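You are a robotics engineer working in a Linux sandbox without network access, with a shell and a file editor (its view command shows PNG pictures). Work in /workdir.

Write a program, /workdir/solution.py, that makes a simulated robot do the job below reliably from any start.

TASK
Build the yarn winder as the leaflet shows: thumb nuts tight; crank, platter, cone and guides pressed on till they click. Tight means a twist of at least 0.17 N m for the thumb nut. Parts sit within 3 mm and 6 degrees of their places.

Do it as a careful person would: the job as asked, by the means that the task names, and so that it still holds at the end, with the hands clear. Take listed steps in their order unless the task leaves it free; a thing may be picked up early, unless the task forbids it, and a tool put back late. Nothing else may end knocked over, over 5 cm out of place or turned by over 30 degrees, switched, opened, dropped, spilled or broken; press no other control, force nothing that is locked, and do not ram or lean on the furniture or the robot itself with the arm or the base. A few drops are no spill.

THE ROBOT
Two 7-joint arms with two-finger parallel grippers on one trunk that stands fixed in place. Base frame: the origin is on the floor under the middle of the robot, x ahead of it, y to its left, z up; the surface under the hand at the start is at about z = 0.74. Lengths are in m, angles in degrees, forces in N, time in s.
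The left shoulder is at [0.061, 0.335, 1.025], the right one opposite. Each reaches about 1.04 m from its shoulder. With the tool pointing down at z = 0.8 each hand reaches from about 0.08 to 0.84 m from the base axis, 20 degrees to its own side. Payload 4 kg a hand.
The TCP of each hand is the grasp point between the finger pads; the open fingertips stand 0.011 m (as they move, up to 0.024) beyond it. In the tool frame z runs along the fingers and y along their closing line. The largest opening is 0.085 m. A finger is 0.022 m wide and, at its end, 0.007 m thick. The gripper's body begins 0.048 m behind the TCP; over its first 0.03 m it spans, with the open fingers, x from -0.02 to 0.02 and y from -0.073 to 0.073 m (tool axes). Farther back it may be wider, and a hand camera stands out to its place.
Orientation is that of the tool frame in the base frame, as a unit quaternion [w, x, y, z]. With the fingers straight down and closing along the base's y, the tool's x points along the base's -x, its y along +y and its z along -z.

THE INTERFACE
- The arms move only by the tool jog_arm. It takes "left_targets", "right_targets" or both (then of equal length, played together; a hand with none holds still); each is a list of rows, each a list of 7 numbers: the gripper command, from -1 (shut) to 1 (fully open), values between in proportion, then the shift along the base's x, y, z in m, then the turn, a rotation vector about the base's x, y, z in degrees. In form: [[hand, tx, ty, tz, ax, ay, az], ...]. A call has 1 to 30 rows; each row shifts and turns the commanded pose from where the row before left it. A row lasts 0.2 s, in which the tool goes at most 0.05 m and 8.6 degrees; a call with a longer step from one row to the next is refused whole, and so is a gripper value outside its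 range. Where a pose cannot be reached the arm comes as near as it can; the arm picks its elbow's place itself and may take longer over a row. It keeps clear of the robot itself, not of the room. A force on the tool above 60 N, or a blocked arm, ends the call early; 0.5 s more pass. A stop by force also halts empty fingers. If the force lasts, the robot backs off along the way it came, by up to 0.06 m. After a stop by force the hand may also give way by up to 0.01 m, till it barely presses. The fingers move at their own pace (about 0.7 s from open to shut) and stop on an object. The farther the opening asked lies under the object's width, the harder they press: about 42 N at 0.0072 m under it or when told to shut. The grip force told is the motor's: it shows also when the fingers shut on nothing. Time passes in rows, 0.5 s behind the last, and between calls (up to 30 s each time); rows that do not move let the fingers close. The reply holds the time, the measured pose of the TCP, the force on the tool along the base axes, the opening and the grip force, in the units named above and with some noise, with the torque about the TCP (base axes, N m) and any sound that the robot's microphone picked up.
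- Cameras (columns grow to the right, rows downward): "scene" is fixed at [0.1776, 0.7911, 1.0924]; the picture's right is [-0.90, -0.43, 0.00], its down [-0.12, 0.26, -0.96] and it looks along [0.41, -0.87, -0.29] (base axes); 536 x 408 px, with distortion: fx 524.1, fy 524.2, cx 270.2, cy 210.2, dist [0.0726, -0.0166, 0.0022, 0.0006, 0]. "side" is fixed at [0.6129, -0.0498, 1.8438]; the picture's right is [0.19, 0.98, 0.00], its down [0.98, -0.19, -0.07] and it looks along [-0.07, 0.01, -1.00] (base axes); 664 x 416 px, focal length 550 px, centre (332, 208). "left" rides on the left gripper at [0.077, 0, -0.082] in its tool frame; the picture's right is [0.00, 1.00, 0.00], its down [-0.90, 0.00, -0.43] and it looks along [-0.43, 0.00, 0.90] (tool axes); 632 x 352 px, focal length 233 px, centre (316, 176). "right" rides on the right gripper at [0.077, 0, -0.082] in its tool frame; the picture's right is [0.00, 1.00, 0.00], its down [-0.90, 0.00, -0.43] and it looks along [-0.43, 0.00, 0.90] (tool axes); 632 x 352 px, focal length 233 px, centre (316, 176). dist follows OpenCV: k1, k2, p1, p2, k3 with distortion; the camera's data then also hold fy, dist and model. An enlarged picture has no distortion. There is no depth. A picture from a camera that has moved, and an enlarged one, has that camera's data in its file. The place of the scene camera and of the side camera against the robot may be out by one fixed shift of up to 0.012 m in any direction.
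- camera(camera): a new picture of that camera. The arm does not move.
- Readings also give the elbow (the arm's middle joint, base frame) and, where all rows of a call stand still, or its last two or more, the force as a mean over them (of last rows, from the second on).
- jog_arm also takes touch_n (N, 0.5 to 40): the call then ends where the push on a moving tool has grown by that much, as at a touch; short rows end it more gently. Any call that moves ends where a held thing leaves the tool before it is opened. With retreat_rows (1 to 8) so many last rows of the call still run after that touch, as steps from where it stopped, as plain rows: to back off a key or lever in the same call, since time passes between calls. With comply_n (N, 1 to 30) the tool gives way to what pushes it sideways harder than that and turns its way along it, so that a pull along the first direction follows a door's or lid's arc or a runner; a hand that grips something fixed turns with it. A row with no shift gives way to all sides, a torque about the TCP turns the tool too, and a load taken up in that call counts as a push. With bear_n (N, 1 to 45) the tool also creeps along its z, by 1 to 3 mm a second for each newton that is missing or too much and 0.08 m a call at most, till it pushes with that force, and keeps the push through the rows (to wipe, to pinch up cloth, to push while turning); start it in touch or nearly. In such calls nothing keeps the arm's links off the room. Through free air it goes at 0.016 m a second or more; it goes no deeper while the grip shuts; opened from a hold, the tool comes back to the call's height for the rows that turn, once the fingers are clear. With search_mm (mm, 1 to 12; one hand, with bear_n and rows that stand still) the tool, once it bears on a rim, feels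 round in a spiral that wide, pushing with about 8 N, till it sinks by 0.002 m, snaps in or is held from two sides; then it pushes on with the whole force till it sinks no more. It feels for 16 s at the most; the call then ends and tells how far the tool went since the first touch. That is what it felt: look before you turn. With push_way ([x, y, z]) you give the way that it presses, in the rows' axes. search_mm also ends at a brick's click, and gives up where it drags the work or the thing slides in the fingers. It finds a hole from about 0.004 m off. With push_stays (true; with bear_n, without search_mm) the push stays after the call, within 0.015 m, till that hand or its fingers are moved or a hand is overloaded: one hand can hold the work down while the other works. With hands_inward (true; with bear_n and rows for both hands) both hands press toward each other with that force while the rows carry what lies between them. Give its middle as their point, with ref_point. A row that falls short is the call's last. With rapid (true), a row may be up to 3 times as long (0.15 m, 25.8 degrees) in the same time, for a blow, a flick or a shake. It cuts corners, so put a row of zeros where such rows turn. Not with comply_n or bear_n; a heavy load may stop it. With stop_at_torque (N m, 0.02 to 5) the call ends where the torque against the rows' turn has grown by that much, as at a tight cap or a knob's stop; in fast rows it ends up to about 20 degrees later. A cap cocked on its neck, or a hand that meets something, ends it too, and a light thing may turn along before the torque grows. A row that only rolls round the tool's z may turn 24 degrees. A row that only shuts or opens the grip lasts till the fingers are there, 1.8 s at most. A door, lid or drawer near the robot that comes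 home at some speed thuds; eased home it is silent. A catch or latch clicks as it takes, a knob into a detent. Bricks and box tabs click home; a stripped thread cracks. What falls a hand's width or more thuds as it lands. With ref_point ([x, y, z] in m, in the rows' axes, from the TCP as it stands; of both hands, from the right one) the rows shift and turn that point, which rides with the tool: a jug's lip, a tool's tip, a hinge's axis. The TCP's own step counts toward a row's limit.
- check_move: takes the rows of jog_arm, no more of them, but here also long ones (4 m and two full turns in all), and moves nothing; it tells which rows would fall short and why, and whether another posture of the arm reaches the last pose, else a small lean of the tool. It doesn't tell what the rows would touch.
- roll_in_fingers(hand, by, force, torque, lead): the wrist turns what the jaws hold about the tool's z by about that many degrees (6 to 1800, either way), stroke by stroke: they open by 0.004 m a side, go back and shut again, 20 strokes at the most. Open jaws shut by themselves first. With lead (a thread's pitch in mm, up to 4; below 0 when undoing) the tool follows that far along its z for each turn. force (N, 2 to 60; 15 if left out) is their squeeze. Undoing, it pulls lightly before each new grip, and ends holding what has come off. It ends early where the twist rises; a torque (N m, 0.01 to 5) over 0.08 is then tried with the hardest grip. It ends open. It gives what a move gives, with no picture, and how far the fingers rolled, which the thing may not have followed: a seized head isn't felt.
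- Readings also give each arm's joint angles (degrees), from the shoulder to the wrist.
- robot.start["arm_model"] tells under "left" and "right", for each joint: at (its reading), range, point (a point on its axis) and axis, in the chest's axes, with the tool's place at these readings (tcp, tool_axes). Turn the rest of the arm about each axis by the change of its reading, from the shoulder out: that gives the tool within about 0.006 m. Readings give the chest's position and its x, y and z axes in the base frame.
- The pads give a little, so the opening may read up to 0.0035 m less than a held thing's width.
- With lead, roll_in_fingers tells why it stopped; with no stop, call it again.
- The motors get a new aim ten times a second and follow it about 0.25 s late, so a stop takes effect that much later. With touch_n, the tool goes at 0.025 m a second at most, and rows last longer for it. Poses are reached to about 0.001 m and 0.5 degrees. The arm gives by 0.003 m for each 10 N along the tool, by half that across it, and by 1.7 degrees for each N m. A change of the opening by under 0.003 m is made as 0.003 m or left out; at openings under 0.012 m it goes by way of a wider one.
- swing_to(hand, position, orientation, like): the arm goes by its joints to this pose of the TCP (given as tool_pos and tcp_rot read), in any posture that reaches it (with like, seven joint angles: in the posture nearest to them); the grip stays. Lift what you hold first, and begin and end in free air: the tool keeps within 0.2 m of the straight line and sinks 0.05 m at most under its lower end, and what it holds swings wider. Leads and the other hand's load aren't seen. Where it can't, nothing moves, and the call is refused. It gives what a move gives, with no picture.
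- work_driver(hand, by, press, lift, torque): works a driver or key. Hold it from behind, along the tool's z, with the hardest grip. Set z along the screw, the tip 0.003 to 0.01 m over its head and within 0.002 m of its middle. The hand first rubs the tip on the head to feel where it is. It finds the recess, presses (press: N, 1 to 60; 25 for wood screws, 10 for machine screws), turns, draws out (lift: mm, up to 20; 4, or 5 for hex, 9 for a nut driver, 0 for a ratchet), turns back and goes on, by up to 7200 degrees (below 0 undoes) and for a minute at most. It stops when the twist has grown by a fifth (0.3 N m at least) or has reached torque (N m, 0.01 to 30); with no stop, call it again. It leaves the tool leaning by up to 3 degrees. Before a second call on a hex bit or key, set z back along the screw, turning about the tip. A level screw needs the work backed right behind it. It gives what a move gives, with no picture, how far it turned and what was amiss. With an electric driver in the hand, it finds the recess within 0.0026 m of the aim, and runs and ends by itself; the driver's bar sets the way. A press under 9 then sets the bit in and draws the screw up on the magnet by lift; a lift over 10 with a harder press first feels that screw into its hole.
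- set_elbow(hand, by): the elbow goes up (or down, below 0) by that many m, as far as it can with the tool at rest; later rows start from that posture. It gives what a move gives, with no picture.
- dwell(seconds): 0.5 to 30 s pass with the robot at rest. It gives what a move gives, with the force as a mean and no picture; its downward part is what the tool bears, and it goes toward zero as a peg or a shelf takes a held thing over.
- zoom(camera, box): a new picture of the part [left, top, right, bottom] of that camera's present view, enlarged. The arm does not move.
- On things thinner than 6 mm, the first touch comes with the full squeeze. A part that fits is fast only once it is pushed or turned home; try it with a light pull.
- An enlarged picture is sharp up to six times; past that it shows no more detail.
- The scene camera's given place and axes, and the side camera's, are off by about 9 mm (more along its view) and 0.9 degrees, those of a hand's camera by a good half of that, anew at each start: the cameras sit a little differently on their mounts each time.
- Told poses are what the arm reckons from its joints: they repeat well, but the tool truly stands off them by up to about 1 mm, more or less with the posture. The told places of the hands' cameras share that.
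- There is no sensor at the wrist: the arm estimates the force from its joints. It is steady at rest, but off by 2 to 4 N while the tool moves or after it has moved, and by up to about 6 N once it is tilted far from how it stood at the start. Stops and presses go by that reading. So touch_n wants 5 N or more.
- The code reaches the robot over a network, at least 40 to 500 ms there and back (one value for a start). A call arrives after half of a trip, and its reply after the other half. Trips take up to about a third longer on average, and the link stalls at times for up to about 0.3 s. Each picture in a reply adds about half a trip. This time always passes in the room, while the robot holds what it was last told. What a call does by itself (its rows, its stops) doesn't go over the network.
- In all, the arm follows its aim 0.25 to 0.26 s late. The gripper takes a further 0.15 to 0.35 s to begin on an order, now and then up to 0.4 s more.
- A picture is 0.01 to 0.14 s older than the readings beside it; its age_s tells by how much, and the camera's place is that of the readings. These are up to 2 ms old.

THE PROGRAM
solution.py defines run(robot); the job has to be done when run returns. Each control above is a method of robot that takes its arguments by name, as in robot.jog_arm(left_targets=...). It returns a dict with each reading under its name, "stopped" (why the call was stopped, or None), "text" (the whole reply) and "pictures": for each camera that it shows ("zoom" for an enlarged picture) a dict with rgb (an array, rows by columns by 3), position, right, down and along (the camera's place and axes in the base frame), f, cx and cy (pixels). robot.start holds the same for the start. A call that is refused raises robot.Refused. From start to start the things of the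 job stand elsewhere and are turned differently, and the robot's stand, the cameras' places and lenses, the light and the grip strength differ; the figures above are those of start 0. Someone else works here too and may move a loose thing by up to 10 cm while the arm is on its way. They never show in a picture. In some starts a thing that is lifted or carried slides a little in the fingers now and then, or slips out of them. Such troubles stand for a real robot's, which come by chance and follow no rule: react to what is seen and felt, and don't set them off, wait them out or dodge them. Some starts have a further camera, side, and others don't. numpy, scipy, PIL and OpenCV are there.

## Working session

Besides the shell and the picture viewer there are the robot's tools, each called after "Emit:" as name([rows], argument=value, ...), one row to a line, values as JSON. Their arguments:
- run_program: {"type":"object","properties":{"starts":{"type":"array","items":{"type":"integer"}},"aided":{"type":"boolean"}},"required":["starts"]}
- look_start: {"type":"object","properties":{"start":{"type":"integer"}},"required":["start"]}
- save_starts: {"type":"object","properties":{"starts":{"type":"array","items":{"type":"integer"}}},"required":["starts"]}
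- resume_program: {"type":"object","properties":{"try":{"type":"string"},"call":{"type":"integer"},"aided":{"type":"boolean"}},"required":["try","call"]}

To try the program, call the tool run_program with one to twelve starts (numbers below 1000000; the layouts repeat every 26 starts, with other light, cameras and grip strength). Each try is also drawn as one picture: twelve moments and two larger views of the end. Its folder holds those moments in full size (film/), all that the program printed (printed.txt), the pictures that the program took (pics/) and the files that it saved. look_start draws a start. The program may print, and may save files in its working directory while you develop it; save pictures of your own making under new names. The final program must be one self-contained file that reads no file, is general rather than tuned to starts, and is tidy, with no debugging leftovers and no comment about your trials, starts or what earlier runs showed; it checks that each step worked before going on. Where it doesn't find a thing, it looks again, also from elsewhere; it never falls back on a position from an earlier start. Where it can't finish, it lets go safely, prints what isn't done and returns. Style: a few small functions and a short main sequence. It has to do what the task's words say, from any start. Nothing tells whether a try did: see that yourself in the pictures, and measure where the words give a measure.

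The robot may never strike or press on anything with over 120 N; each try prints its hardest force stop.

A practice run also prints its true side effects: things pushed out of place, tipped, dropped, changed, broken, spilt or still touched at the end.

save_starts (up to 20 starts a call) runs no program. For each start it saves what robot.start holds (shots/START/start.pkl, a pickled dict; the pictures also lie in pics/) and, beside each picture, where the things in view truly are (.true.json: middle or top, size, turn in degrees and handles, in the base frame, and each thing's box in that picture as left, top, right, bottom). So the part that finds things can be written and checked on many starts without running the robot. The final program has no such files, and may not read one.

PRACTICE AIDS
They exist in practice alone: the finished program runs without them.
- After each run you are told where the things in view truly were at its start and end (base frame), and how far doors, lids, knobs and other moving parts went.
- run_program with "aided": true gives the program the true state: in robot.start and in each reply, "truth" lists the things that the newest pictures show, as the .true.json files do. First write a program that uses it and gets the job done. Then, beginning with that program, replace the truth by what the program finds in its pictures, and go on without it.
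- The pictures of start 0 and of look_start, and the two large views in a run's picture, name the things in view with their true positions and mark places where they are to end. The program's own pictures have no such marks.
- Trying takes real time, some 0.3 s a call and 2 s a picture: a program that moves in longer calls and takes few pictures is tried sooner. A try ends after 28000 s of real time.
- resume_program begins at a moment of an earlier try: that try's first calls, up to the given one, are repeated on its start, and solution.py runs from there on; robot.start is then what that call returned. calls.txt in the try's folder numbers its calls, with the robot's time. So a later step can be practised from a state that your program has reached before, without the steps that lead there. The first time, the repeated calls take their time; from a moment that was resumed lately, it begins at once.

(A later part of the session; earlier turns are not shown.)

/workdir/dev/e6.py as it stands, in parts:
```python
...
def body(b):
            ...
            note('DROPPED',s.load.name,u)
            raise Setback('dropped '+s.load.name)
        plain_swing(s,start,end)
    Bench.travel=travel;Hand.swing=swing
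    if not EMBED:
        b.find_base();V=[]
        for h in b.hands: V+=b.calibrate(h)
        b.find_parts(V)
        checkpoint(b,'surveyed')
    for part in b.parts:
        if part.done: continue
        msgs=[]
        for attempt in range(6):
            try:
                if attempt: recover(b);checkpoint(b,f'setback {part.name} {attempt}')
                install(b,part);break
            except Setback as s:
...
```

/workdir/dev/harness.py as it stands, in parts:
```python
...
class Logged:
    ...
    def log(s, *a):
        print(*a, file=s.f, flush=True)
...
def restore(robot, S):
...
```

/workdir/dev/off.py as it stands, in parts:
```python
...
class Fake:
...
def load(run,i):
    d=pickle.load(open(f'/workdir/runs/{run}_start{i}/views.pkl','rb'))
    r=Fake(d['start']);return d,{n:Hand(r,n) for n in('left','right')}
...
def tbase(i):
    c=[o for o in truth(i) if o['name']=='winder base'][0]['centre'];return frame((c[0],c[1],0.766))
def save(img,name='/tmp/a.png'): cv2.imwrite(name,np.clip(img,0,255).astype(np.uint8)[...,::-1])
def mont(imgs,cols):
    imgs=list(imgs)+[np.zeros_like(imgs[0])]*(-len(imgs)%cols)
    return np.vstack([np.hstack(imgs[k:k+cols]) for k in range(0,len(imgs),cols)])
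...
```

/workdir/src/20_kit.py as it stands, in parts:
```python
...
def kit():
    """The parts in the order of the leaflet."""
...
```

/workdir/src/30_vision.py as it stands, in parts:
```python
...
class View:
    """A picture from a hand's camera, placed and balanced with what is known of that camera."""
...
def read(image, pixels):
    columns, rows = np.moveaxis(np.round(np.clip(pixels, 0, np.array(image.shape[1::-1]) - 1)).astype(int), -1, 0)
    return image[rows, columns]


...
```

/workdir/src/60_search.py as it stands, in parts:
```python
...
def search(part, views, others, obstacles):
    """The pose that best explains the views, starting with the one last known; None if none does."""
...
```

Emit:
run_program(starts=[16,17,18,19,20,21])

```text
start 16: the program ran to its end; ended at 6016 s after 2554 calls; force stops 0; side effects: none; picture: runs/019_start16/film.png
truly, at the start (base frame, m): large gear middle [0.515, -0.188, 0.774], turned 118.0 degrees; idler gear middle [0.699, 0.489, 0.76], turned -157.0 degrees; small gear middle [0.572, 0.459, 0.775], turned 177.0 degrees; gear plate middle [0.773, 0.052, 0.765], turned -90.0 degrees; thumb nut middle [0.77, 0.377, 0.757], turned -47.0 degrees; yarn guide middle [0.733, 0.435, 0.803], turned -90.0 degrees; thumb nut middle [0.801, -0.285, 0.757], turned -146.0 degrees; yarn guide middle [0.733, -0.315, 0.803], turned -90.0 degrees; crank middle [0.618, -0.347, 0.761], turned 150.0 degrees; platter middle [0.542, 0.285, 0.769], turned -112.0 degrees; winding cone middle [0.712, -0.131, 0.768], turned -92.0 degrees; winder base middle [0.638, 0.06, 0.779], turned -90.0 degrees; pincushion middle [0.378, -0.7, 0.757], turned -90.0 degrees; yarn winder board middle [0.673,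 0.06, 0.753], turned -90.0 degrees
truly, at the end (base frame, m): large gear middle [0.635, 0.001, 0.793], turned 140.0 degrees; idler gear middle [0.635, 0.058, 0.778], turned 32.0 degrees; small gear middle [0.637, 0.098, 0.793], turned 150.0 degrees; gear plate middle [0.716, 0.039, 0.753], turned -91.0 degrees; thumb nut middle [0.637, 0.139, 0.802], turned -137.0 degrees; yarn guide middle [0.679, 0.194, 0.771], turned 163.0 degrees; thumb nut middle [0.634, -0.053, 0.802], turned 56.0 degrees; yarn guide middle [0.692, 0.233, 0.774], turned -109.0 degrees; crank middle [0.635, -0.021, 0.831], turned -90.0 degrees; platter middle [0.552, 0.118, 0.769], turned -36.0 degrees; winding cone middle [0.651, 0.095, 0.842], turned -70.0 degrees; pincushion middle [0.378, -0.7, 0.757], turned -90.0 degrees; pink tray middle [0.608, -0.495, 0.751], turned 0.0 degrees
NOT DONE gear plate gear plate ['no hold was found for the *', 'no hold was found for the *', 'no hold was found for the *', 'no hold was found for the *', 'no hold was found for the *']
right thumb nut ['the * is not where it should be', 'the * does not go on']
NOT DONE platter platter ['the * was not found', 'the * was not found', 'the * was not found', 'the * was not found', 'the * was not found']
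NOT DONE winding cone winding cone ['the * is not on its seat', 'the * is not where it should be', 'the * was not found', 'the * was not found', 'the * was not found']
NOT DONE far yarn guide far yarn guide ['the * is not where it should be', 'the * was not found', 'the * was not found', 'the * was not found', 'the * was not found']
NOT DONE near yarn guide near yarn guide ['the * was not found', 'the * was not found', 'the * was not found', 'the * was not found', 'the * was not found']
END

start 17: the program ran to its end; ended at 7330 s after 2593 calls; force stops 0; side effects: none; picture: runs/019_start17/film.png
truly, at the start (base frame, m): large gear middle [0.461, -0.109, 0.773], turned 103.0 degrees; idler gear middle [0.779, 0.373, 0.758], turned 94.0 degrees; small gear middle [0.56, 0.309, 0.775], turned -90.0 degrees; gear plate middle [0.723, 0.052, 0.765], turned -90.0 degrees; thumb nut middle [0.602, 0.487, 0.757], turned -139.0 degrees; yarn guide middle [0.683, 0.435, 0.803], turned -90.0 degrees; thumb nut middle [0.768, -0.311, 0.757], turned 162.0 degrees; yarn guide middle [0.683, -0.315, 0.803], turned -90.0 degrees; crank middle [0.571, -0.361, 0.76], turned 154.0 degrees; platter middle [0.455, 0.276, 0.762], turned 12.0 degrees; winding cone middle [0.652, -0.155, 0.768], turned 174.0 degrees; winder base middle [0.588, 0.06, 0.779], turned -90.0 degrees; yarn winder board middle [0.623, 0.06, 0.753], turned -90.0 degrees; pink tray middle [0.558, -0.495, 0.751], turned 0.0 degrees
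truly, at the end (base frame, m): large gear middle [0.589, 0.0, 0.793], turned -161.0 degrees; idler gear middle [0.589, 0.058, 0.778], turned 83.0 degrees; small gear middle [0.589, 0.097, 0.793], turned -168.0 degrees; gear plate middle [0.679, 0.044, 0.753], turned -90.0 degrees; thumb nut middle [0.589, 0.138, 0.802], turned 170.0 degrees; yarn guide middle [0.646, 0.217, 0.766], turned -32.0 degrees; thumb nut middle [0.588, -0.054, 0.802], turned 165.0 degrees; yarn guide middle [0.684, -0.319, 0.804], turned -88.0 degrees; crank middle [0.59, -0.021, 0.831], turned -86.0 degrees; platter middle [0.514, 0.077, 0.771], turned 80.0 degrees; winding cone middle [0.601, 0.09, 0.842], turned 129.0 degrees; pincushion middle [0.328, -0.7, 0.757], turned -90.0 degrees; pink tray middle [0.558, -0.495, 0.751], turned 0.0 degrees
small gear ['the fingers did not close on the *', 'the fingers did not close on the *', 'the fingers did not close on the *']
NOT DONE gear plate gear plate ['no hold was found for the *', 'no hold was found for the *', 'no hold was found for the *', 'no hold was found for the *', 'no hold was found for the *']
crank ['the * was not found']
NOT DONE platter platter ['the * was not found', 'the * was not found', 'the * was not found', 'the * was not found', 'the * was not found']
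NOT DONE winding cone winding cone ['the * is not on its seat', 'the * is not where it should be', 'the * was not found', 'the * was not found', 'the * was not found']
NOT DONE far yarn guide far yarn guide ['the * was not found', 'the * was not found', 'the * was not found', 'the * was not found', 'the * was not found']
NOT DONE near yarn guide near yarn guide ['the * was not found', 'the * was not found', 'the * was not found', 'the * was not found', 'the * was not found']
END

start 18: the program ran to its end; ended at 5929 s after 2740 calls; force stops 0; side effects: none; picture: runs/019_start18/film.png
truly, at the start (base frame, m): large gear middle [0.554, -0.387, 0.775], turned -76.0 degrees; idler gear middle [0.652, 0.456, 0.756], turned -30.0 degrees; small gear middle [0.508, 0.242, 0.771], turned 8.0 degrees; gear plate middle [0.773, 0.002, 0.765], turned -90.0 degrees; thumb nut middle [0.659, 0.227, 0.757], turned -42.0 degrees; yarn guide middle [0.733, 0.385, 0.803], turned -90.0 degrees; thumb nut middle [0.691, -0.415, 0.757], turned -29.0 degrees; yarn guide middle [0.733, -0.365, 0.803], turned -90.0 degrees; crank middle [0.635, -0.392, 0.761], turned 82.0 degrees; platter middle [0.509, 0.153, 0.759], turned -7.0 degrees; winding cone middle [0.749, -0.148, 0.768], turned 155.0 degrees; pink tray middle [0.608, -0.545, 0.751], turned 0.0 degrees; winder base middle [0.638, 0.01, 0.779], turned -90.0 degrees; yarn winder board middle [0.673, 0.01, 0.753], turned -90.0 degrees
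truly, at the end (base frame, m): large gear middle [0.638, -0.049, 0.793], turned -45.0 degrees; idler gear middle [0.639, 0.008, 0.778], turned -114.0 degrees; small gear middle [0.639, 0.048, 0.793], turned -90.0 degrees; gear plate middle [0.721, -0.013, 0.753], turned -90.0 degrees; thumb nut middle [0.639, 0.089, 0.802], turned -143.0 degrees; yarn guide middle [0.73, 0.257, 0.756], turned -170.0 degrees; thumb nut middle [0.639, -0.103, 0.802], turned 144.0 degrees; yarn guide middle [0.746, -0.278, 0.756], turned -79.0 degrees; crank middle [0.639, -0.07, 0.831], turned -89.0 degrees; platter middle [0.635, 0.038, 0.829], turned 4.0 degrees; winding cone middle [0.645, -0.225, 0.795], turned -71.0 degrees; pincushion middle [0.378, -0.75, 0.757], turned -90.0 degrees; pink tray middle [0.608, -0.545, 0.751], turned 0.0 degrees
NOT DONE gear plate gear plate ['no hold was found for the *', 'no hold was found for the *', 'no hold was found for the *', 'no hold was found for the *', 'no hold was found for the *']
crank ['the right arm was stopped: stopped (right han']
NOT DONE platter platter ['the * was not found', 'the * was not found', 'the * was not found', 'the * was not found', 'the * was not found']
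NOT DONE winding cone winding cone ['the * does not go on', 'the * does not go on', 'the * does not go on', 'the * does not go on', 'the * does not go on']
NOT DONE far yarn guide far yarn guide ['the * does not go on', 'the * was not found', 'the * was not found', 'the * was not found', 'the * was not found']
NOT DONE near yarn guide near yarn guide ['the * was not found', 'the * was not found', 'the * was not found', 'the * was not found', 'the * was not found']
END

start 19: the program ran to its end; ended at 6187 s after 2687 calls; force stops 0; side effects: none; picture: runs/019_start19/film.png
truly, at the start (base frame, m): large gear middle [0.492, -0.291, 0.775], turned 44.0 degrees; idler gear middle [0.63, 0.308, 0.76], turned -13.0 degrees; small gear middle [0.456, 0.308, 0.77], turned -6.0 degrees; gear plate middle [0.723, 0.052, 0.765], turned -90.0 degrees; thumb nut middle [0.638, 0.236, 0.757], turned 135.0 degrees; yarn guide middle [0.683, 0.435, 0.803], turned -90.0 degrees; thumb nut middle [0.718, -0.27, 0.757], turned 30.0 degrees; yarn guide middle [0.683, -0.315, 0.803], turned -90.0 degrees; crank middle [0.48, -0.17, 0.76], turned 11.0 degrees; platter middle [0.5, 0.432, 0.769], turned 14.0 degrees; winding cone middle [0.646, -0.136, 0.768], turned 131.0 degrees; winder base middle [0.588, 0.06, 0.779], turned -90.0 degrees; yarn winder board middle [0.623, 0.06, 0.753], turned -90.0 degrees; yarn winder leaflet middle [0.884, 0.076, 0.873], turned -90.0 degrees
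truly, at the end (base frame, m): large gear middle [0.588, 0.0, 0.793], turned 45.0 degrees; idler gear middle [0.589, 0.058, 0.778], turned -90.0 degrees; small gear middle [0.589, 0.097, 0.793], turned 61.0 degrees; gear plate middle [0.68, 0.043, 0.759], turned -91.0 degrees; thumb nut middle [0.588, 0.138, 0.802], turned -81.0 degrees; yarn guide middle [0.76, 0.238, 0.756], turned -148.0 degrees; thumb nut middle [0.588, -0.054, 0.802], turned -41.0 degrees; yarn guide middle [0.658, 0.141, 0.767], turned 153.0 degrees; crank middle [0.56, -0.053, 0.799], turned 134.0 degrees; platter middle [0.586, 0.188, 0.785], turned -26.0 degrees; winding cone middle [0.604, 0.096, 0.842], turned -53.0 degrees; pincushion middle [0.328, -0.7, 0.757], turned -90.0 degrees; pink tray middle [0.558, -0.495, 0.751], turned 0.0 degrees
NOT DONE gear plate gear plate ['no hold was found for the *', 'no hold was found for the *', 'no hold was found for the *', 'no hold was found for the *', 'no hold was found for the *']
left thumb nut ['dropped *']
NOT DONE crank crank ['the * was not found', 'the * was not found', 'the * was not found', 'the * was not found', 'the * was not found']
NOT DONE platter platter ['the * was not found', 'the * was not found', 'the * was not found', 'the * was not found', 'the * was not found']
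NOT DONE winding cone winding cone ['the * is not where it should be', 'the * is not where it should be', 'the * was not found', 'the * was not found', 'the * was not found']
NOT DONE far yarn guide far yarn guide ['the * is not where it should be', 'the * was not found', 'the * was not found', 'the * was not found', 'the * was not found']
NOT DONE near yarn guide near yarn guide ['the * was not found', 'the * was not found', 'the * was not found', 'the * was not found', 'the * was not found']
END

start 20: the program ran to its end; ended at 4890 s after 2032 calls; force stops 0; side effects: none; picture: runs/019_start20/film.png
truly, at the start (base frame, m): large gear middle [0.462, -0.242, 0.773], turned -86.0 degrees; idler gear middle [0.617, 0.335, 0.76], turned 111.0 degrees; small gear middle [0.528, 0.332, 0.775], turned -54.0 degrees; gear plate middle [0.723, -0.048, 0.765], turned -90.0 degrees; thumb nut middle [0.661, 0.403, 0.749], turned 119.0 degrees; yarn guide middle [0.683, 0.335, 0.803], turned -90.0 degrees; thumb nut middle [0.635, -0.48, 0.749], turned 163.0 degrees; yarn guide middle [0.683, -0.415, 0.803], turned -90.0 degrees; crank middle [0.57, -0.25, 0.761], turned -1.0 degrees; platter middle [0.461, 0.124, 0.759], turned 28.0 degrees; winding cone middle [0.683, -0.255, 0.795], turned -90.0 degrees; winder base middle [0.588, -0.04, 0.779], turned -90.0 degrees; yarn winder board middle [0.623, -0.04, 0.753], turned -90.0 degrees; pink tray middle [0.558, -0.595, 0.751], turned 0.0 degrees; yarn winder leaflet middle [0.878, -0.028, 0.873], turned -88.0 degrees
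truly, at the end (base frame, m): large gear middle [0.588, -0.099, 0.793], turned -119.0 degrees; idler gear middle [0.588, -0.042, 0.778], turned -172.0 degrees; small gear middle [0.588, -0.002, 0.793], turned -82.0 degrees; gear plate middle [0.668, -0.049, 0.753], turned -90.0 degrees; thumb nut middle [0.588, 0.039, 0.802], turned 127.0 degrees; yarn guide middle [0.665, 0.306, 0.756], turned 18.0 degrees; thumb nut middle [0.651, -0.337, 0.757], turned -121.0 degrees; yarn guide middle [0.624, 0.083, 0.807], turned -45.0 degrees; crank middle [0.588, -0.12, 0.831], turned -89.0 degrees; platter middle [0.588, -0.002, 0.825], turned 23.0 degrees; winding cone middle [0.588, -0.002, 0.871], turned 15.0 degrees; pink tray middle [0.558, -0.595, 0.751], turned 0.0 degrees; pincushion middle [0.328, -0.8, 0.757], turned -90.0 degrees
idler gear ['dropped *']
NOT DONE gear plate gear plate ['no hold was found for the *', 'no hold was found for the *', 'no hold was found for the *', 'no hold was found for the *', 'no hold was found for the *']
left thumb nut ['dropped *']
NOT DONE right thumb nut right thumb nut ['no hold was found for the *', 'the right arm was stopped: stopped (right han', 'the right arm was stopped: stopped in row 6 (', 'no hold was found for the *', 'no hold was found for the *']
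platter ['the * does not go on']
NOT DONE near yarn guide near yarn guide ['the * was not found', 'the * was not found', 'the * was not found', 'the * was not found', 'the * was not found']
END

start 21: the program ran to its end; ended at 5487 s after 2154 calls; force stops 0; side effects: none; picture: runs/019_start21/film.png
truly, at the start (base frame, m): large gear middle [0.618, -0.165, 0.775], turned -90.0 degrees; idler gear middle [0.725, 0.247, 0.76], turned -111.0 degrees; small gear middle [0.565, 0.3, 0.775], turned 15.0 degrees; gear plate middle [0.773, 0.052, 0.765], turned -90.0 degrees; thumb nut middle [0.791, 0.294, 0.757], turned 0.0 degrees; yarn guide middle [0.733, 0.435, 0.803], turned -90.0 degrees; thumb nut middle [0.694, -0.234, 0.757], turned -26.0 degrees; yarn guide middle [0.733, -0.315, 0.803], turned -90.0 degrees; crank middle [0.614, -0.239, 0.761], turned -170.0 degrees; platter middle [0.59, 0.389, 0.769], turned -177.0 degrees; winding cone middle [0.746, -0.095, 0.768], turned -69.0 degrees
truly, at the end (base frame, m): large gear middle [0.638, 0.0, 0.793], turned -109.0 degrees; idler gear middle [0.639, 0.058, 0.778], turned 169.0 degrees; small gear middle [0.638, 0.097, 0.793], turned -29.0 degrees; gear plate middle [0.638, 0.043, 0.792], turned -90.0 degrees; thumb nut middle [0.639, 0.138, 0.802], turned -6.0 degrees; yarn guide middle [0.735, 0.183, 0.756], turned -43.0 degrees; thumb nut middle [0.638, -0.054, 0.802], turned 3.0 degrees; yarn guide middle [0.675, 0.182, 0.807], turned -72.0 degrees; crank middle [0.638, -0.022, 0.831], turned -90.0 degrees; platter middle [0.655, 0.213, 0.769], turned 160.0 degrees; winding cone middle [0.649, 0.097, 0.843], turned -76.0 degrees; pincushion middle [0.378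, -0.7, 0.757], turned -90.0 degrees; pink tray middle [0.608, -0.495, 0.751], turned 0.0 degrees
left thumb nut ['the * needs another hold', 'the right arm was stopped: stopped in row 7 (']
right thumb nut ['the right arm was stopped: stopped (right han']
NOT DONE platter platter ['the * was not found', 'the * was not found', 'the * was not found', 'the * was not found', 'the * was not found']
NOT DONE winding cone winding cone ['the * is not where it should be', 'the * is not where it should be', 'the * was not found', 'the * was not found', 'the * was not found']
NOT DONE near yarn guide near yarn guide ['the * was not found', 'the * was not found', 'the * was not found', 'the * was not found', 'the * was not found']
END
```

```bash
cd /workdir; du -sh runs; df -h /workdir | tail -1; cat > dev/last.py <<'EOF'
"""last.py run 'checkpoint' : list picture numbers between this checkpoint and the next"""
import sys,re
L=open(f'/workdir/runs/{sys.argv[1]}/log.txt').read().split('\n')
i=[k for k,l in enumerate(L) if l.startswith('== checkpoint '+sys.argv[2])][0]
for l in L[i+1:]:
    if l.startswith('=='): break
    if re.match(r'\d+ (zoom|camera)',l): print(l,end='; ')
    elif l.startswith('   #'): print('\n'+l[:150])
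EOF
for s in 16 17 18 19 20; do grep -A0 "plan gear plate\|search gear plate\|hint gear plate" runs/019_start$s/log.txt | tail -1; done; ls runs/019_start16/film | tail -3
```

```text
5.4G	runs
/dev/vda        252G  7.0G   75G   9% /
   # hint gear plate [73.6, -21.5, -7.5] z[27.9, 0.1] t27.9 h0.1 1.0
   # search gear plate [91.3, -15.3, -12.4] z[-0.0, 0.0] t0.0 h0.1 0.61
   # hint gear plate [82.9, -23.7, -16.6] z[-0.8, 0.3] t0.8 h0.2 1.0
   # hint gear plate [94.1, -16.6, -9.6] z[-20.4, 0.5] t20.4 h-1.3 1.0
   # hint gear plate [77.8, -9.9, -8.1] z[24.9, 0.1] t24.9 h0.1 1.0
09_4605s.png
10_5387s.png
11_6016s.png
```

```bash
cd /workdir; cat > /tmp/v.py <<'EOF'
exec(open('/workdir/dev/off.py').read())
import re
ims=[]
for s in (16,17,18,19,20,21):
    run=f'019_start{s}';P=pickle.load(open(f'runs/{run}/pics.pkl','rb'))
    L=open(f'runs/{run}/log.txt').read().split('\n')
    i=[k for k,l in enumerate(L) if l.startswith('== checkpoint setback near yarn guide 1')][0]
    ns=[int(l.split()[0]) for l in L[i:] if re.match(r'\d+ camera',l)]
    # the first view of a survey that is centred on the base
    best=min(ns[:8],key=lambda n:abs(P[n]['position'][1]-tbase(s)[1,3]))
    ims.append(P[best]['rgb'])
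save(mont(ims,3))
EOF
OMP_NUM_THREADS=1 python3 /tmp/v.py
```

```text
Traceback (most recent call last):
  File "/tmp/v.py", line 10, in <module>
    best=min(ns[:8],key=lambda n:abs(P[n]['position'][1]-tbase(s)[1,3]))
  File "/tmp/v.py", line 10, in <lambda>
    best=min(ns[:8],key=lambda n:abs(P[n]['position'][1]-tbase(s)[1,3]))
                                                         ~~~~~^^^
  File "<string>", line 19, in tbase
IndexError: list index out of range
```

View /tmp/a.png

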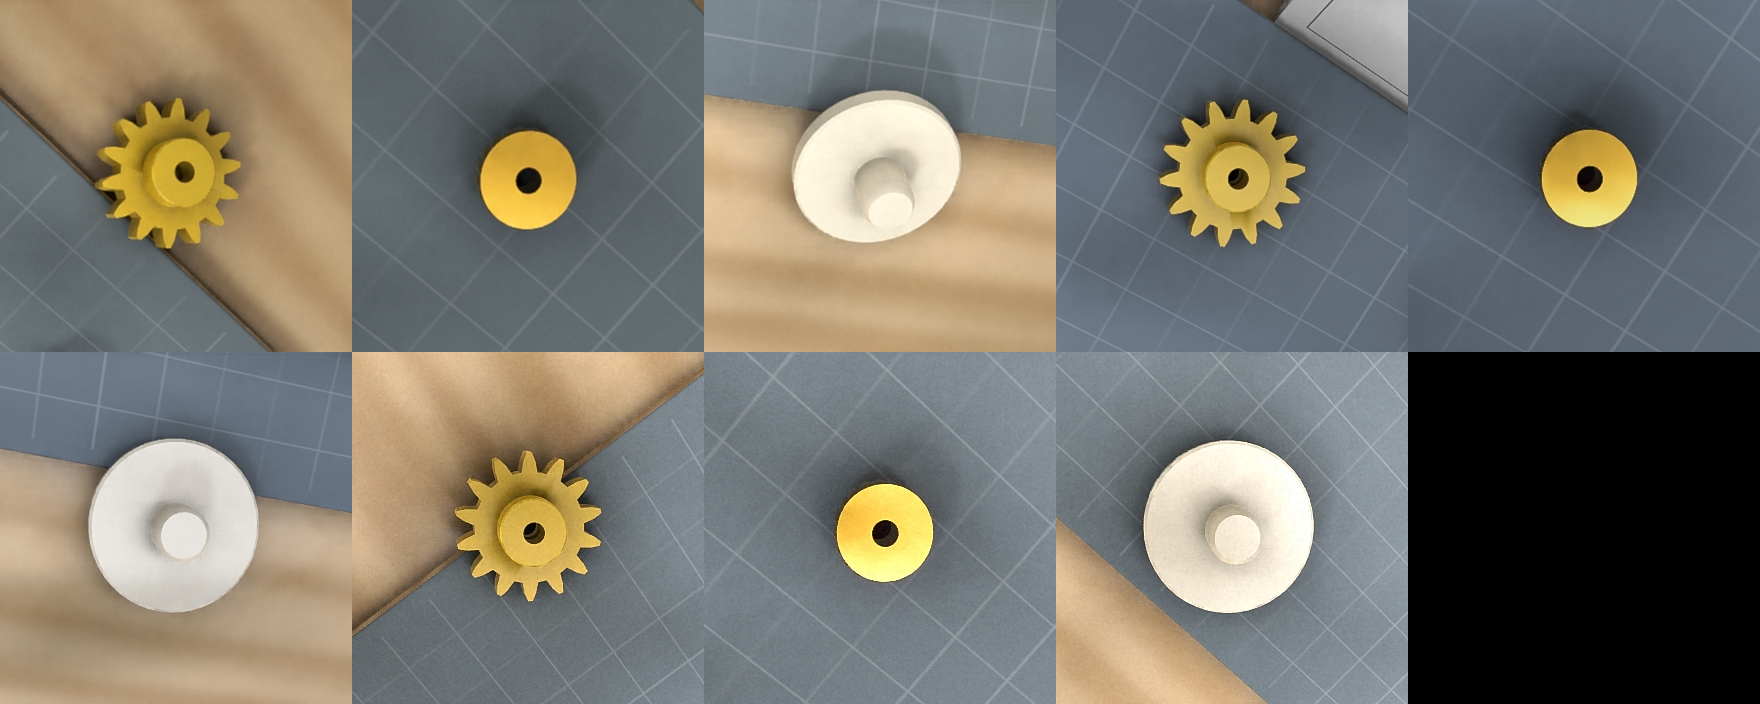

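```bash
cd /workdir; cat > /tmp/v.py <<'EOF'
exec(open('/workdir/dev/off.py').read())
import re
ims=[]
for s in (16,17,18,19,20,21):
    run=f'019_start{s}';P=pickle.load(open(f'runs/{run}/pics.pkl','rb'));S=pickle.load(open(f'runs/{run}/states.pkl','rb'))
    L=open(f'runs/{run}/log.txt').read().split('\n')
    i=[k for k,l in enumerate(L) if l.startswith('== checkpoint setback near yarn guide 1')][0]
    ns=[int(l.split()[0]) for l in L[i:] if re.match(r'\d+ camera',l)]
    best=min(ns[:8],key=lambda n:abs(P[n]['position'][1]-S['end']['H'][0]['bench'][1,3]-0.1))
    ims.append(P[best]['rgb'])
save(mont(ims,3))
EOF
OMP_NUM_THREADS=1 python3 /tmp/v.py
```

```text
(no output)
```

View /tmp/a.png

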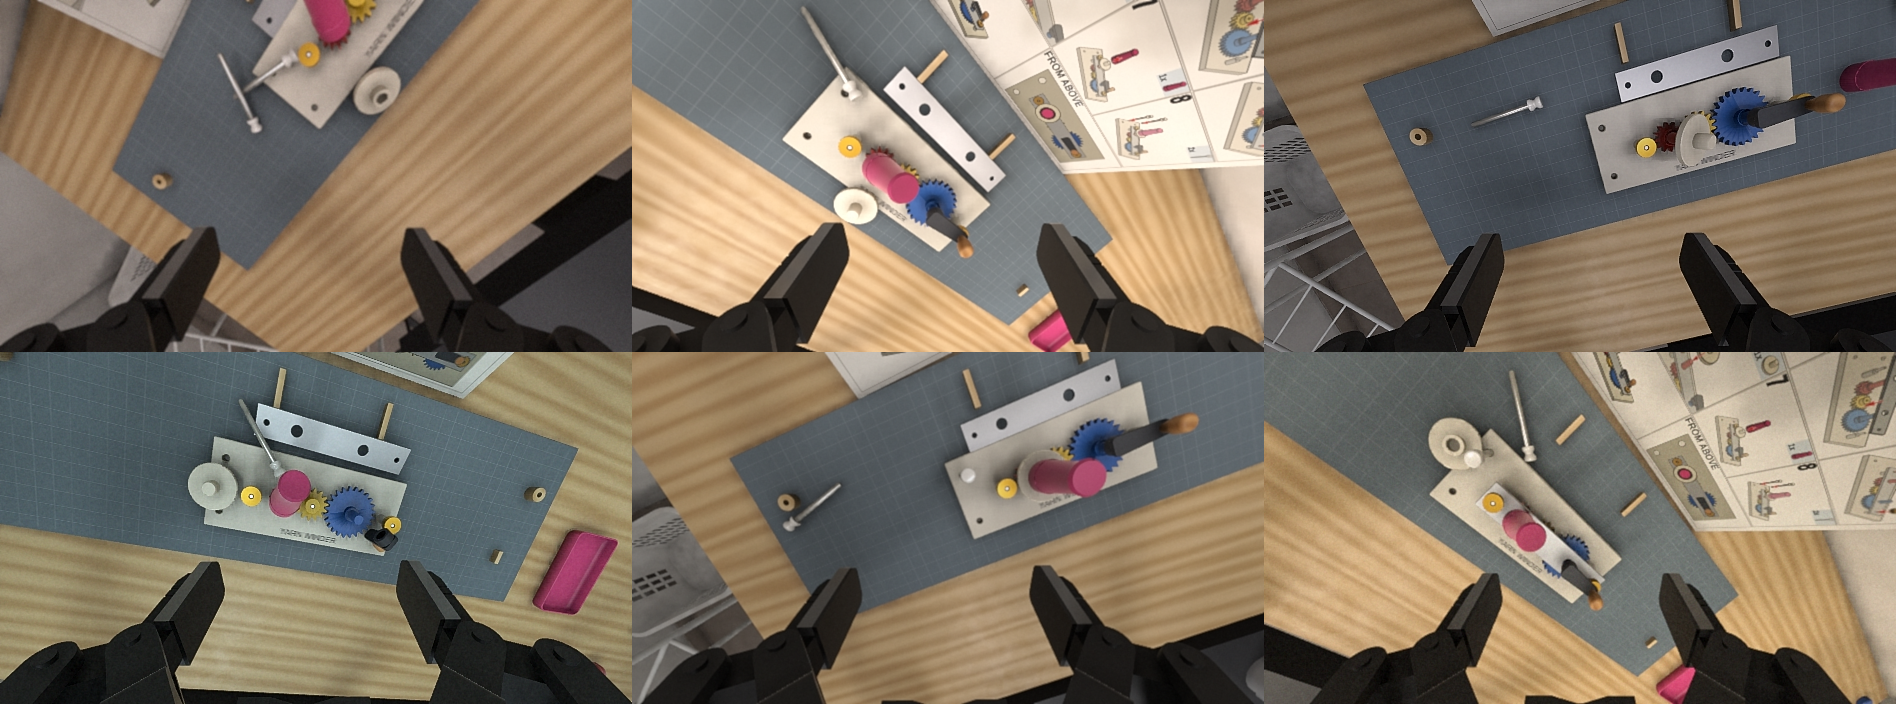

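```bash
cd /workdir; for s in 16 17 18 19 20 21; do echo "== $s"; awk '/# plan/{printf "\n  %s %s %s %s %s w%s:",$3,$4,$5,$6,$7,$8} /DROPPED/{printf " DROP"} /SETBACK/&&!/dropped/{printf " !![%s %s %s %s %s]",$4,$5,$6,$7,$8} /placed gear plate/{exit}' runs/019_start$s/log.txt | cut -c1-150; echo; done 2>&1 | grep -v "gear plate" | head -90; grep -h -B3 "held thing left" runs/01[5-9]_start*/log.txt | grep -v "#" | grep "held thing" | cut -c1-100
```

```text
== 16

  idler gear direct left 21 w[-0.0,: DROP
  idler gear direct left 21 w[-0.0,:
  small gear direct left 14 w[-0.0,: DROP
  small gear direct left 14 w[-0.0,:
  large gear direct right 14 w[-0.0,: DROP
  large gear direct right 14 w[-0.0,:

== 17

  idler gear direct left 21 w[0.0,: DROP
  idler gear direct left 21 w[-0.0,:
  small gear direct left 14 w[-0.0,: DROP
  small gear direct left 14 w[0.0,: !![fingers did not close on]
  small gear direct left 14 w[-0.0,: !![fingers did not close on]
  small gear direct left 14 w[0.0,: !![fingers did not close on]
  small gear stopover left 41.0 w[-0.0,:
  small gear direct left 14 w[0.0,:
  large gear direct left 14 w[-0.0,: DROP
  large gear direct left 14 w[-0.0,:

== 18

  idler gear direct left 21 w[-0.0,: DROP
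  idler gear direct left 21 w[-0.0,:
  small gear direct left 14 w[-0.0,: DROP
  small gear direct right 14 w[0.0,:
  large gear direct right 14 w[-0.0,: DROP
  large gear direct right 14 w[-0.0,:

== 19

  idler gear direct left 21 w[-0.0,: DROP
  idler gear direct left 21 w[-0.0,:
  small gear direct left 14 w[-0.0,: DROP
  small gear direct right 14 w[0.0,:
  large gear direct right 14 w[-0.0,: DROP
  large gear direct right 14 w[-0.0,:

== 20

  idler gear direct left 21 w[-0.0,: !![idler gear is not where]
  idler gear direct left 21 w[-0.0,: DROP
  idler gear direct left 21 w[-0.0,:
  small gear direct left 14 w[-0.0,: DROP
  small gear stopover left 41.0 w[0.0,:
  small gear direct left 14 w[0.0,:
  large gear direct right 14 w[-0.0,: DROP
  large gear direct right 14 w[-0.0,:

== 21

  idler gear direct left 21 w[-0.0,: DROP
  idler gear direct left 21 w[-0.0,:
  small gear direct left 14 w[-0.0,: DROP
  small gear direct left 41.0 w[0.0,:
  large gear direct right 14 w[-0.0,: DROP
  large gear direct right 14 w[0.0,:

77 173s swing_to l  -> [-22.3, 117.1, 114.3] t0.2 h-110.7 F [-0.4, -0.8, -1.4] T [0.11, -0.03, 0.06]
135 299s jog_arm l rows=7 g-1.00 [-0.3, -0.0, 50.5] [0.2, 0.0, 0.0] -> [-24.8, 227.9, 67.4] t14.3 h-
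84 221s swing_to l  -> [45.6, 245.9, 101.0] t0.6 h-131.8 F [-0.2, -2.4, 0.0] T [0.25, 0.08, -0.06] o
57 146s swing_to l  -> [56.9, 390.7, 154.2] t11.9 h-36.7 F [-0.3, -2.3, 0.7] T [0.17, -0.08, -0.04] 
135 351s swing_to l  -> [29.1, 125.2, 101.0] t1.1 h-118.2 F [-2.7, -5.1, 0.7] T [0.36, -0.11, -0.09]
62 157s swing_to l  -> [0.3, -2.2, 101.8] t0.6 h-128.4 F [-0.9, 1.1, -0.2] T [-0.12, -0.02, 0.01] o0
669 1949s swing_to r  -> [23.2, -277.1, 83.7] t47.7 h-127.6 F [-0.4, -2.3, -0.2] T [0.26, 0.11, 0.06
715 2046s swing_to r  -> [-5.7, -259.8, 91.6] t10.9 h-32.9 F [0.9, -0.6, 0.6] T [0.08, 0.19, 0.11] o
385 888s jog_arm l rows=7 g-1.00 [0.3, -0.2, 50.4] [0.1, 0.1, -0.1] -> [50.8, 175.6, 63.4] t0.2 h-12
759 2015s swing_to r  -> [61.6, -297.8, 58.8] t4.6 h-38.9 F [-1.0, 1.4, 0.3] T [-0.44, -0.23, 0.13] 
803 2155s jog_arm r rows=7 g-1.00 [-0.1, 0.3, 50.2] [-0.1, -0.3, -0.1] -> [62.5, -296.0, 61.3] t3.3 
491 1238s jog_arm r rows=7 g-1.00 [0.0, 0.1, 207.1] [0.0, 0.0, 0.0] -> [-15.8, 240.5, 263.8] t63.2 h
628 1718s swing_to r  -> [3.9, -125.2, 102.1] t1.0 h-60.1 F [-4.2, 0.2, 0.2] T [0.15, -0.71, -0.03] 
```

```bash
cd /workdir; f(){ sed -n "/checkpoint $2/,/checkpoint $3/p" runs/019_start$1/log.txt | grep -E "$4" | cut -c1-175; echo; }; f 17 "setback small gear 1" "placed small gear" "# (search|follow|plan|SETB).*small|zoom" | awk '/zoom/{printf "%s ",$1;next}{print}' | head -24; f 20 "setback right thumb nut 1" "placed right thumb" "# (search|follow|plan) right thumb|SETB|zoom|stopped" | awk '/zoom/{printf "%s ",$1;next}{print}'
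```

```text
   # search small gear [7.3, 123.0, 21.0] z[6.0, 62.4] t116.9 h-66.7 0.55
170 173    # search small gear [6.9, 133.2, 13.7] z[-6.7, -49.3] t50.1 h111.9 0.59
   # plan small gear direct left 14 [0.0, 5.1, 48.8] z[-0.0, -20.0] t160.0 h-90.0 0.16
176    # follow small gear [7.5, 133.8, 13.5] z[-7.0, -52.1] t52.9 h-14.3 0.95
   # SETBACK the fingers did not close on the small gear
186 189    # plan small gear direct left 14 [-0.0, -22.5, 43.0] z[0.0, 70.0] t110.0 h-90.0 3.88
194    # follow small gear [7.1, 126.5, 20.7] z[6.5, 48.2] t131.1 h-14.7 0.97
   # SETBACK the fingers did not close on the small gear
206 209    # search small gear [0.1, 134.7, 13.8] z[-14.8, -46.0] t49.7 h172.2 0.59
   # plan small gear direct left 14 [0.0, 3.1, 52.5] z[-0.0, -10.0] t170.0 h-90.0 0.31
212    # follow small gear [0.1, 136.4, 13.3] z[-12.4, -52.6] t55.4 h-6.3 0.87
   # SETBACK the fingers did not close on the small gear
222 225    # search small gear [-2.5, 127.7, 19.5] z[14.9, 45.6] t130.6 h172.2 0.76
   # plan small gear stopover left 41.0 [-0.0, -15.6, -4.2] z[0.0, 60.0] t60.0 h90.0 3.0
228    # follow small gear [-1.8, 127.5, 20.1] z[15.1, 45.5] t130.6 h-27.7 0.96
234    # follow small gear [3.9, -0.0, 15.9] z[-59.5, -0.2] t59.5 h-89.8 0.94
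244 247    # search small gear [11.7, 219.7, 5.9] z[-28.2, 55.2] t108.7 h-60.6 0.75
   # plan small gear direct left 14 [0.0, 21.6, 42.6] z[-0.0, -70.0] t110.0 h-90.0 3.61
251    # follow small gear [11.8, 219.8, 5.0] z[-28.1, 55.1] t109.0 h-150.2 0.98
257    # follow small gear [-33.9, 0.2, 35.1] z[69.7, -0.4] t110.3 h-90.0 0.9
264    # follow small gear [-31.7, -0.3, 33.7] z[67.7, 0.5] t112.3 h-89.1 0.8
271    # follow small gear [-0.1, 37.1, 1.6] z[-0.1, -0.4] t0.4 h148.8 0.9

   # search right thumb nut [15.2, -183.3, -1.0] z[-1.8, 0.3] t178.2 h-179.1 0.69
620 623    # search right thumb nut [14.8, -183.2, -3.0] z[0.7, 0.3] t179.3 h-172.7 0.73
   # plan right thumb nut stopover right 24.5 [0.0, 0.0, -14.8] z[0.0, 0.0] t0.0 h90.0 7.8
627    # follow right thumb nut [14.6, -182.8, -3.0] z[-0.9, -3.3] t176.6 h158.8 0.89
633    # follow right thumb nut [-2.1, -0.1, 14.9] z[-0.7, 0.5] t0.9 h-91.7 0.87
645 648    # search right thumb nut [62.1, -298.5, -4.4] z[1.6, -1.0] t178.2 h156.4 0.71
   # plan right thumb nut stopover right 24.5 [0.0, 0.0, -14.8] z[0.0, 0.0] t0.0 h90.0 7.8
652    # follow right thumb nut [62.6, -299.0, -3.4] z[-3.0, 3.1] t175.7 h50.3 0.9
658    # follow right thumb nut [-2.4, -0.2, 15.1] z[0.3, 0.6] t0.7 h-92.5 0.9
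668 671    # search right thumb nut [61.9, -297.9, -3.8] z[1.7, -1.1] t178.0 h155.1 0.72
   # plan right thumb nut stopover right 24.5 [0.0, 0.0, -14.8] z[0.0, 0.0] t0.0 h90.0 7.8
675    # follow right thumb nut [62.2, -298.1, -3.6] z[-4.1, 1.9] t175.5 h61.8 0.9
681    # follow right thumb nut [-1.8, -0.1, 14.6] z[0.6, -0.4] t0.8 h-89.3 0.86
691 694    # search right thumb nut [61.9, -298.2, -3.0] z[1.2, -0.6] t178.7 h153.8 0.77
   # plan right thumb nut stopover right 24.5 [0.0, 0.0, -14.8] z[0.0, 0.0] t0.0 h90.0 7.8
698    # follow right thumb nut [62.4, -298.3, -3.6] z[-3.9, 2.0] t175.6 h62.7 0.89
704    # follow right thumb nut [-1.8, -0.1, 14.9] z[1.2, -0.5] t1.3 h-90.3 0.85
714 717    # search right thumb nut [60.7, -299.7, -3.8] z[1.6, -0.6] t178.3 h-174.1 0.69
   # SETBACK no hold was found for the right thumb nut
722 725    # search right thumb nut [60.9, -299.6, -3.6] z[1.0, -0.4] t178.9 h-164.5 0.72
   # plan right thumb nut stopover right 24.5 [0.0, 0.0, -14.8] z[0.0, 0.0] t0.0 h90.0 7.8
729    # follow right thumb nut [61.1, -299.6, -3.3] z[-3.9, 0.7] t176.1 h77.6 0.9
735    # follow right thumb nut [-2.0, -0.2, 15.4] z[0.4, 0.2] t0.5 h-91.5 0.82
745 748    # search right thumb nut [62.0, -298.4, -4.0] z[1.1, -0.7] t178.7 h153.2 0.73
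   # plan right thumb nut stopover right 24.5 [0.0, 0.0, -14.8] z[0.0, 0.0] t0.0 h90.0 7.8
752    # follow right thumb nut [62.4, -298.4, -3.8] z[-3.7, 2.0] t175.8 h64.2 0.91
758    # follow right thumb nut [-1.3, -0.1, 14.4] z[0.7, 0.5] t0.9 h-91.7 0.88
759 2015s swing_to r  -> [61.6, -297.8, 58.8] t4.6 h-38.9 F [-1.0, 1.4, 0.3] T [-0.44, -0.23, 0.13] o0.0 g29 stopped (right hand): the held thing left the tool; the commanded 
   # SETBACK the right arm was stopped: stopped (right hand): the held thing left the tool; the commanded pose is now the measured one
   # search right thumb nut [61.7, -298.1, -2.6] z[0.3, 3.5] t176.5 h176.3 0.67
791 794    # search right thumb nut [62.1, -297.6, -3.4] z[0.7, 1.3] t178.5 h-175.7 0.74
   # plan right thumb nut stopover right 24.5 [0.0, 0.0, -14.8] z[0.0, 0.0] t0.0 h90.0 7.8
798    # follow right thumb nut [61.8, -297.2, -3.4] z[-2.5, -2.4] t176.5 h139.6 0.9
803 2155s jog_arm r rows=7 g-1.00 [-0.1, 0.3, 50.2] [-0.1, -0.3, -0.1] -> [62.5, -296.0, 61.3] t3.3 h-40.5 F [1.7, 0.2, 0.9] T [-0.42, 0.3, -0.16] o0.0 g29 stopped in row 6 (r
   # SETBACK the right arm was stopped: stopped in row 6 (right hand): the held thing left the tool; the commanded pose is now the measured one
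   # search right thumb nut [61.9, -297.3, -2.0] z[0.8, -1.3] t178.5 h172.0 0.76
835 838    # search right thumb nut [61.3, -297.2, -3.4] z[0.8, -0.1] t179.2 h175.6 0.76
   # plan right thumb nut stopover right 24.5 [0.0, 0.0, -14.8] z[0.0, 0.0] t0.0 h90.0 7.8
842    # follow right thumb nut [61.7, -296.9, -3.3] z[-3.9, 0.4] t176.0 h87.6 0.89
848    # follow right thumb nut [-2.3, -0.2, 15.1] z[0.5, 0.9] t1.0 h-91.1 0.85
858 861    # search right thumb nut [62.4, -298.2, -3.4] z[1.1, 0.7] t178.7 h-70.7 0.73
   # plan right thumb nut stopover right 24.5 [0.0, 0.0, -14.8] z[0.0, 0.0] t0.0 h90.0 7.8
865    # follow right thumb nut [62.2, -297.5, -3.4] z[-3.1, -1.8] t176.4 h124.8 0.9
871    # follow right thumb nut [-2.2, -0.1, 15.1] z[-0.1, 0.5] t0.6 h-90.7 0.82
881 884    # search right thumb nut [62.1, -297.9, -4.0] z[1.1, -0.9] t178.5 h153.0 0.74
   # plan right thumb nut stopover right 24.5 [0.0, 0.0, -14.8] z[0.0, 0.0] t0.0 h90.0 7.8
888    # follow right thumb nut [62.7, -298.3, -3.5] z[-3.2, 3.2] t175.5 h48.4 0.92
894    # follow right thumb nut [-0.8, -0.2, 14.7] z[0.8, 0.8] t1.1 h-91.7 0.9
904 907    # search right thumb nut [61.9, -298.1, -3.4] z[1.7, -0.6] t178.2 h154.9 0.76
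   # plan right thumb nut stopover right 24.5 [0.0, 0.0, -14.8] z[0.0, 0.0] t0.0 h90.0 7.8
911    # follow right thumb nut [62.3, -298.0, -3.4] z[-4.0, 0.5] t175.9 h80.3 0.91
917    # follow right thumb nut [-2.1, -0.1, 14.7] z[0.6, 0.4] t0.7 h-88.0 0.86
927 930    # search right thumb nut [60.8, -299.8, -3.5] z[0.4, 0.8] t179.1 h106.1 0.71
   # SETBACK no hold was found for the right thumb nut
935 938    # search right thumb nut [60.9, -299.9, -3.3] z[1.0, 0.9] t178.7 h118.6 0.75
   # plan right thumb nut stopover right 24.5 [0.0, 0.0, -14.8] z[0.0, 0.0] t0.0 h90.0 7.8
942    # follow right thumb nut [60.3, -299.3, -3.6] z[-2.8, -2.5] t176.2 h135.1 0.91
948    # follow right thumb nut [-2.5, -0.0, 15.0] z[-0.1, -0.0] t0.1 h-91.3 0.84
958 961    # search right thumb nut [61.9, -298.2, -3.5] z[1.8, -0.7] t178.1 h154.7 0.75
   # plan right thumb nut stopover right 24.5 [0.0, 0.0, -14.8] z[0.0, 0.0] t0.0 h90.0 7.8
965    # follow right thumb nut [62.4, -298.1, -3.6] z[-4.0, 2.2] t175.5 h62.6 0.89
971    # follow right thumb nut [-1.9, -0.1, 15.4] z[1.0, -0.1] t1.0 h-94.5 0.87
981 984    # search right thumb nut [61.1, -299.8, -3.5] z[0.9, -0.7] t178.8 h-27.3 0.75
   # plan right thumb nut stopover right 24.5 [0.0, 0.0, -14.8] z[0.0, 0.0] t0.0 h90.0 7.8
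988    # follow right thumb nut [61.5, -299.8, -3.6] z[-3.9, 2.0] t175.6 h63.3 0.89
994    # follow right thumb nut [-1.4, -0.2, 16.3] z[0.8, -2.0] t2.2 h-87.9 0.85
1004 1007    # search right thumb nut [62.6, -297.4, -3.5] z[0.9, -0.7] t178.9 h161.7 0.74
   # plan right thumb nut stopover right 24.5 [0.0, 0.0, -14.8] z[0.0, 0.0] t0.0 h90.0 7.8
1011    # follow right thumb nut [62.8, -297.7, -3.5] z[-3.3, 2.6] t175.8 h54.8 0.91
1017    # follow right thumb nut [-1.5, -0.1, 15.1] z[0.9, 0.3] t1.0 h-90.2 0.88
1027 1030    # search right thumb nut [62.2, -298.3, -3.4] z[1.4, -0.6] t178.5 h153.2 0.75
   # SETBACK no hold was found for the right thumb nut
```

```bash
cd /workdir; cat > dev/mkset.py <<'EOF'
"""collect survey views after drops (and first surveys) into dev/set/*.pkl"""
exec(open('/workdir/dev/off.py').read())
import re
os.makedirs('/workdir/dev/set',exist_ok=True)
names=[p.name for p in kit()]
for run in sys.argv[1:]:
    S=pickle.load(open(f'runs/{run}/states.pkl','rb'));P=pickle.load(open(f'runs/{run}/pics.pkl','rb'))
    L=open(f'runs/{run}/log.txt').read().split('\n')
    def pics(lines,kind):
        return [(l.split()[2],P[int(l.split()[0])]) for l in lines if re.match(r'\d+ '+kind,l)]
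    marks=[k for k,l in enumerate(L) if l.startswith('== checkpoint')]
    if 'surveyed' in S:
        ps=pics(L[:marks[0]],'camera')[-12:]
        pickle.dump(dict(state=S['surveyed'],pics=ps,part=None),open(f'dev/set/{run}_first.pkl','wb'))
    for a,b in zip(marks,marks[1:]):
        name=' '.join(L[a].split()[2:-1])
        if not name.startswith('setback'): continue
        part=' '.join(name.split()[1:-1]);i=names.index(part)
        prev=[l for l in L[:a] if 'SETBACK' in l][-1]
        if not('dropped' in prev or 'left the tool' in prev): continue
        seg=L[a:b];ps=pics(seg,'camera')[:8]
        pl=[k for k,l in enumerate(seg) if '# plan' in l or 'SETBACK' in l]
        found=[l for l in seg[:pl[0] if pl else None] if re.search('# (search|hint) '+part,l)]
        z=pics(seg,'zoom')[:2]
        pickle.dump(dict(state=S[name],pics=ps,zooms=z,part=i,found=found[-1][5:] if found else None),open(f'dev/set/{run}_{part.replace(" ","-")}{name[-1]}.pkl','wb'))
EOF
OMP_NUM_THREADS=1 python3 dev/mkset.py 015_start{0,1,2,4,5,10} 018_start{0,1,2,4} 019_start{16,17,18,19,20,21}; ls dev/set | wc -l; du -sh dev/set
cat >> dev/off.py <<'EOF'
def case(name):
    d=pickle.load(open(f'/workdir/dev/set/{name}.pkl','rb'));b=restore(Fake(None),d['state'])
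    V=[View(p,b.hands[h=='r'],85) for h,p in d['pics']];Z=[View(p,b.hands[h=='r'],85) for h,p in d.get('zooms',[])]
    return d,b,V,Z
EOF
cat > /tmp/v.py <<'EOF'
exec(open('/workdir/dev/off.py').read())
ims=[]
for n in ['019_start17_small-gear1','019_start20_right-thumb-nut1','019_start21_left-thumb-nut1','019_start20_platter1','019_start17_crank1','019_start16_right-thumb-nut1']:
    d,b,V,Z=case(n);print(n,d['found'])
    ims+=[v.picture['rgb'][:,140:492] for v in Z]
save(mont(ims,4))
EOF
OMP_NUM_THREADS=1 python3 /tmp/v.py
```

```text
88
572M	dev/set
019_start17_small-gear1 search small gear [6.9, 133.2, 13.7] z[-6.7, -49.3] t50.1 h111.9 0.59
019_start20_right-thumb-nut1 search right thumb nut [14.8, -183.2, -3.0] z[0.7, 0.3] t179.3 h-172.7 0.73
019_start21_left-thumb-nut1 search left thumb nut [52.6, 87.3, 13.9] z[1.1, 0.5] t178.8 h-175.0 0.74
019_start20_platter1 search platter [-39.0, -285.4, -7.6] z[41.2, 4.8] t41.6 h91.9 0.66
019_start17_crank1 search crank None 0.5
019_start16_right-thumb-nut1 search right thumb nut [114.7, -116.8, -17.2] z[-0.0, -0.0] t0.0 h8.1 0.79
```

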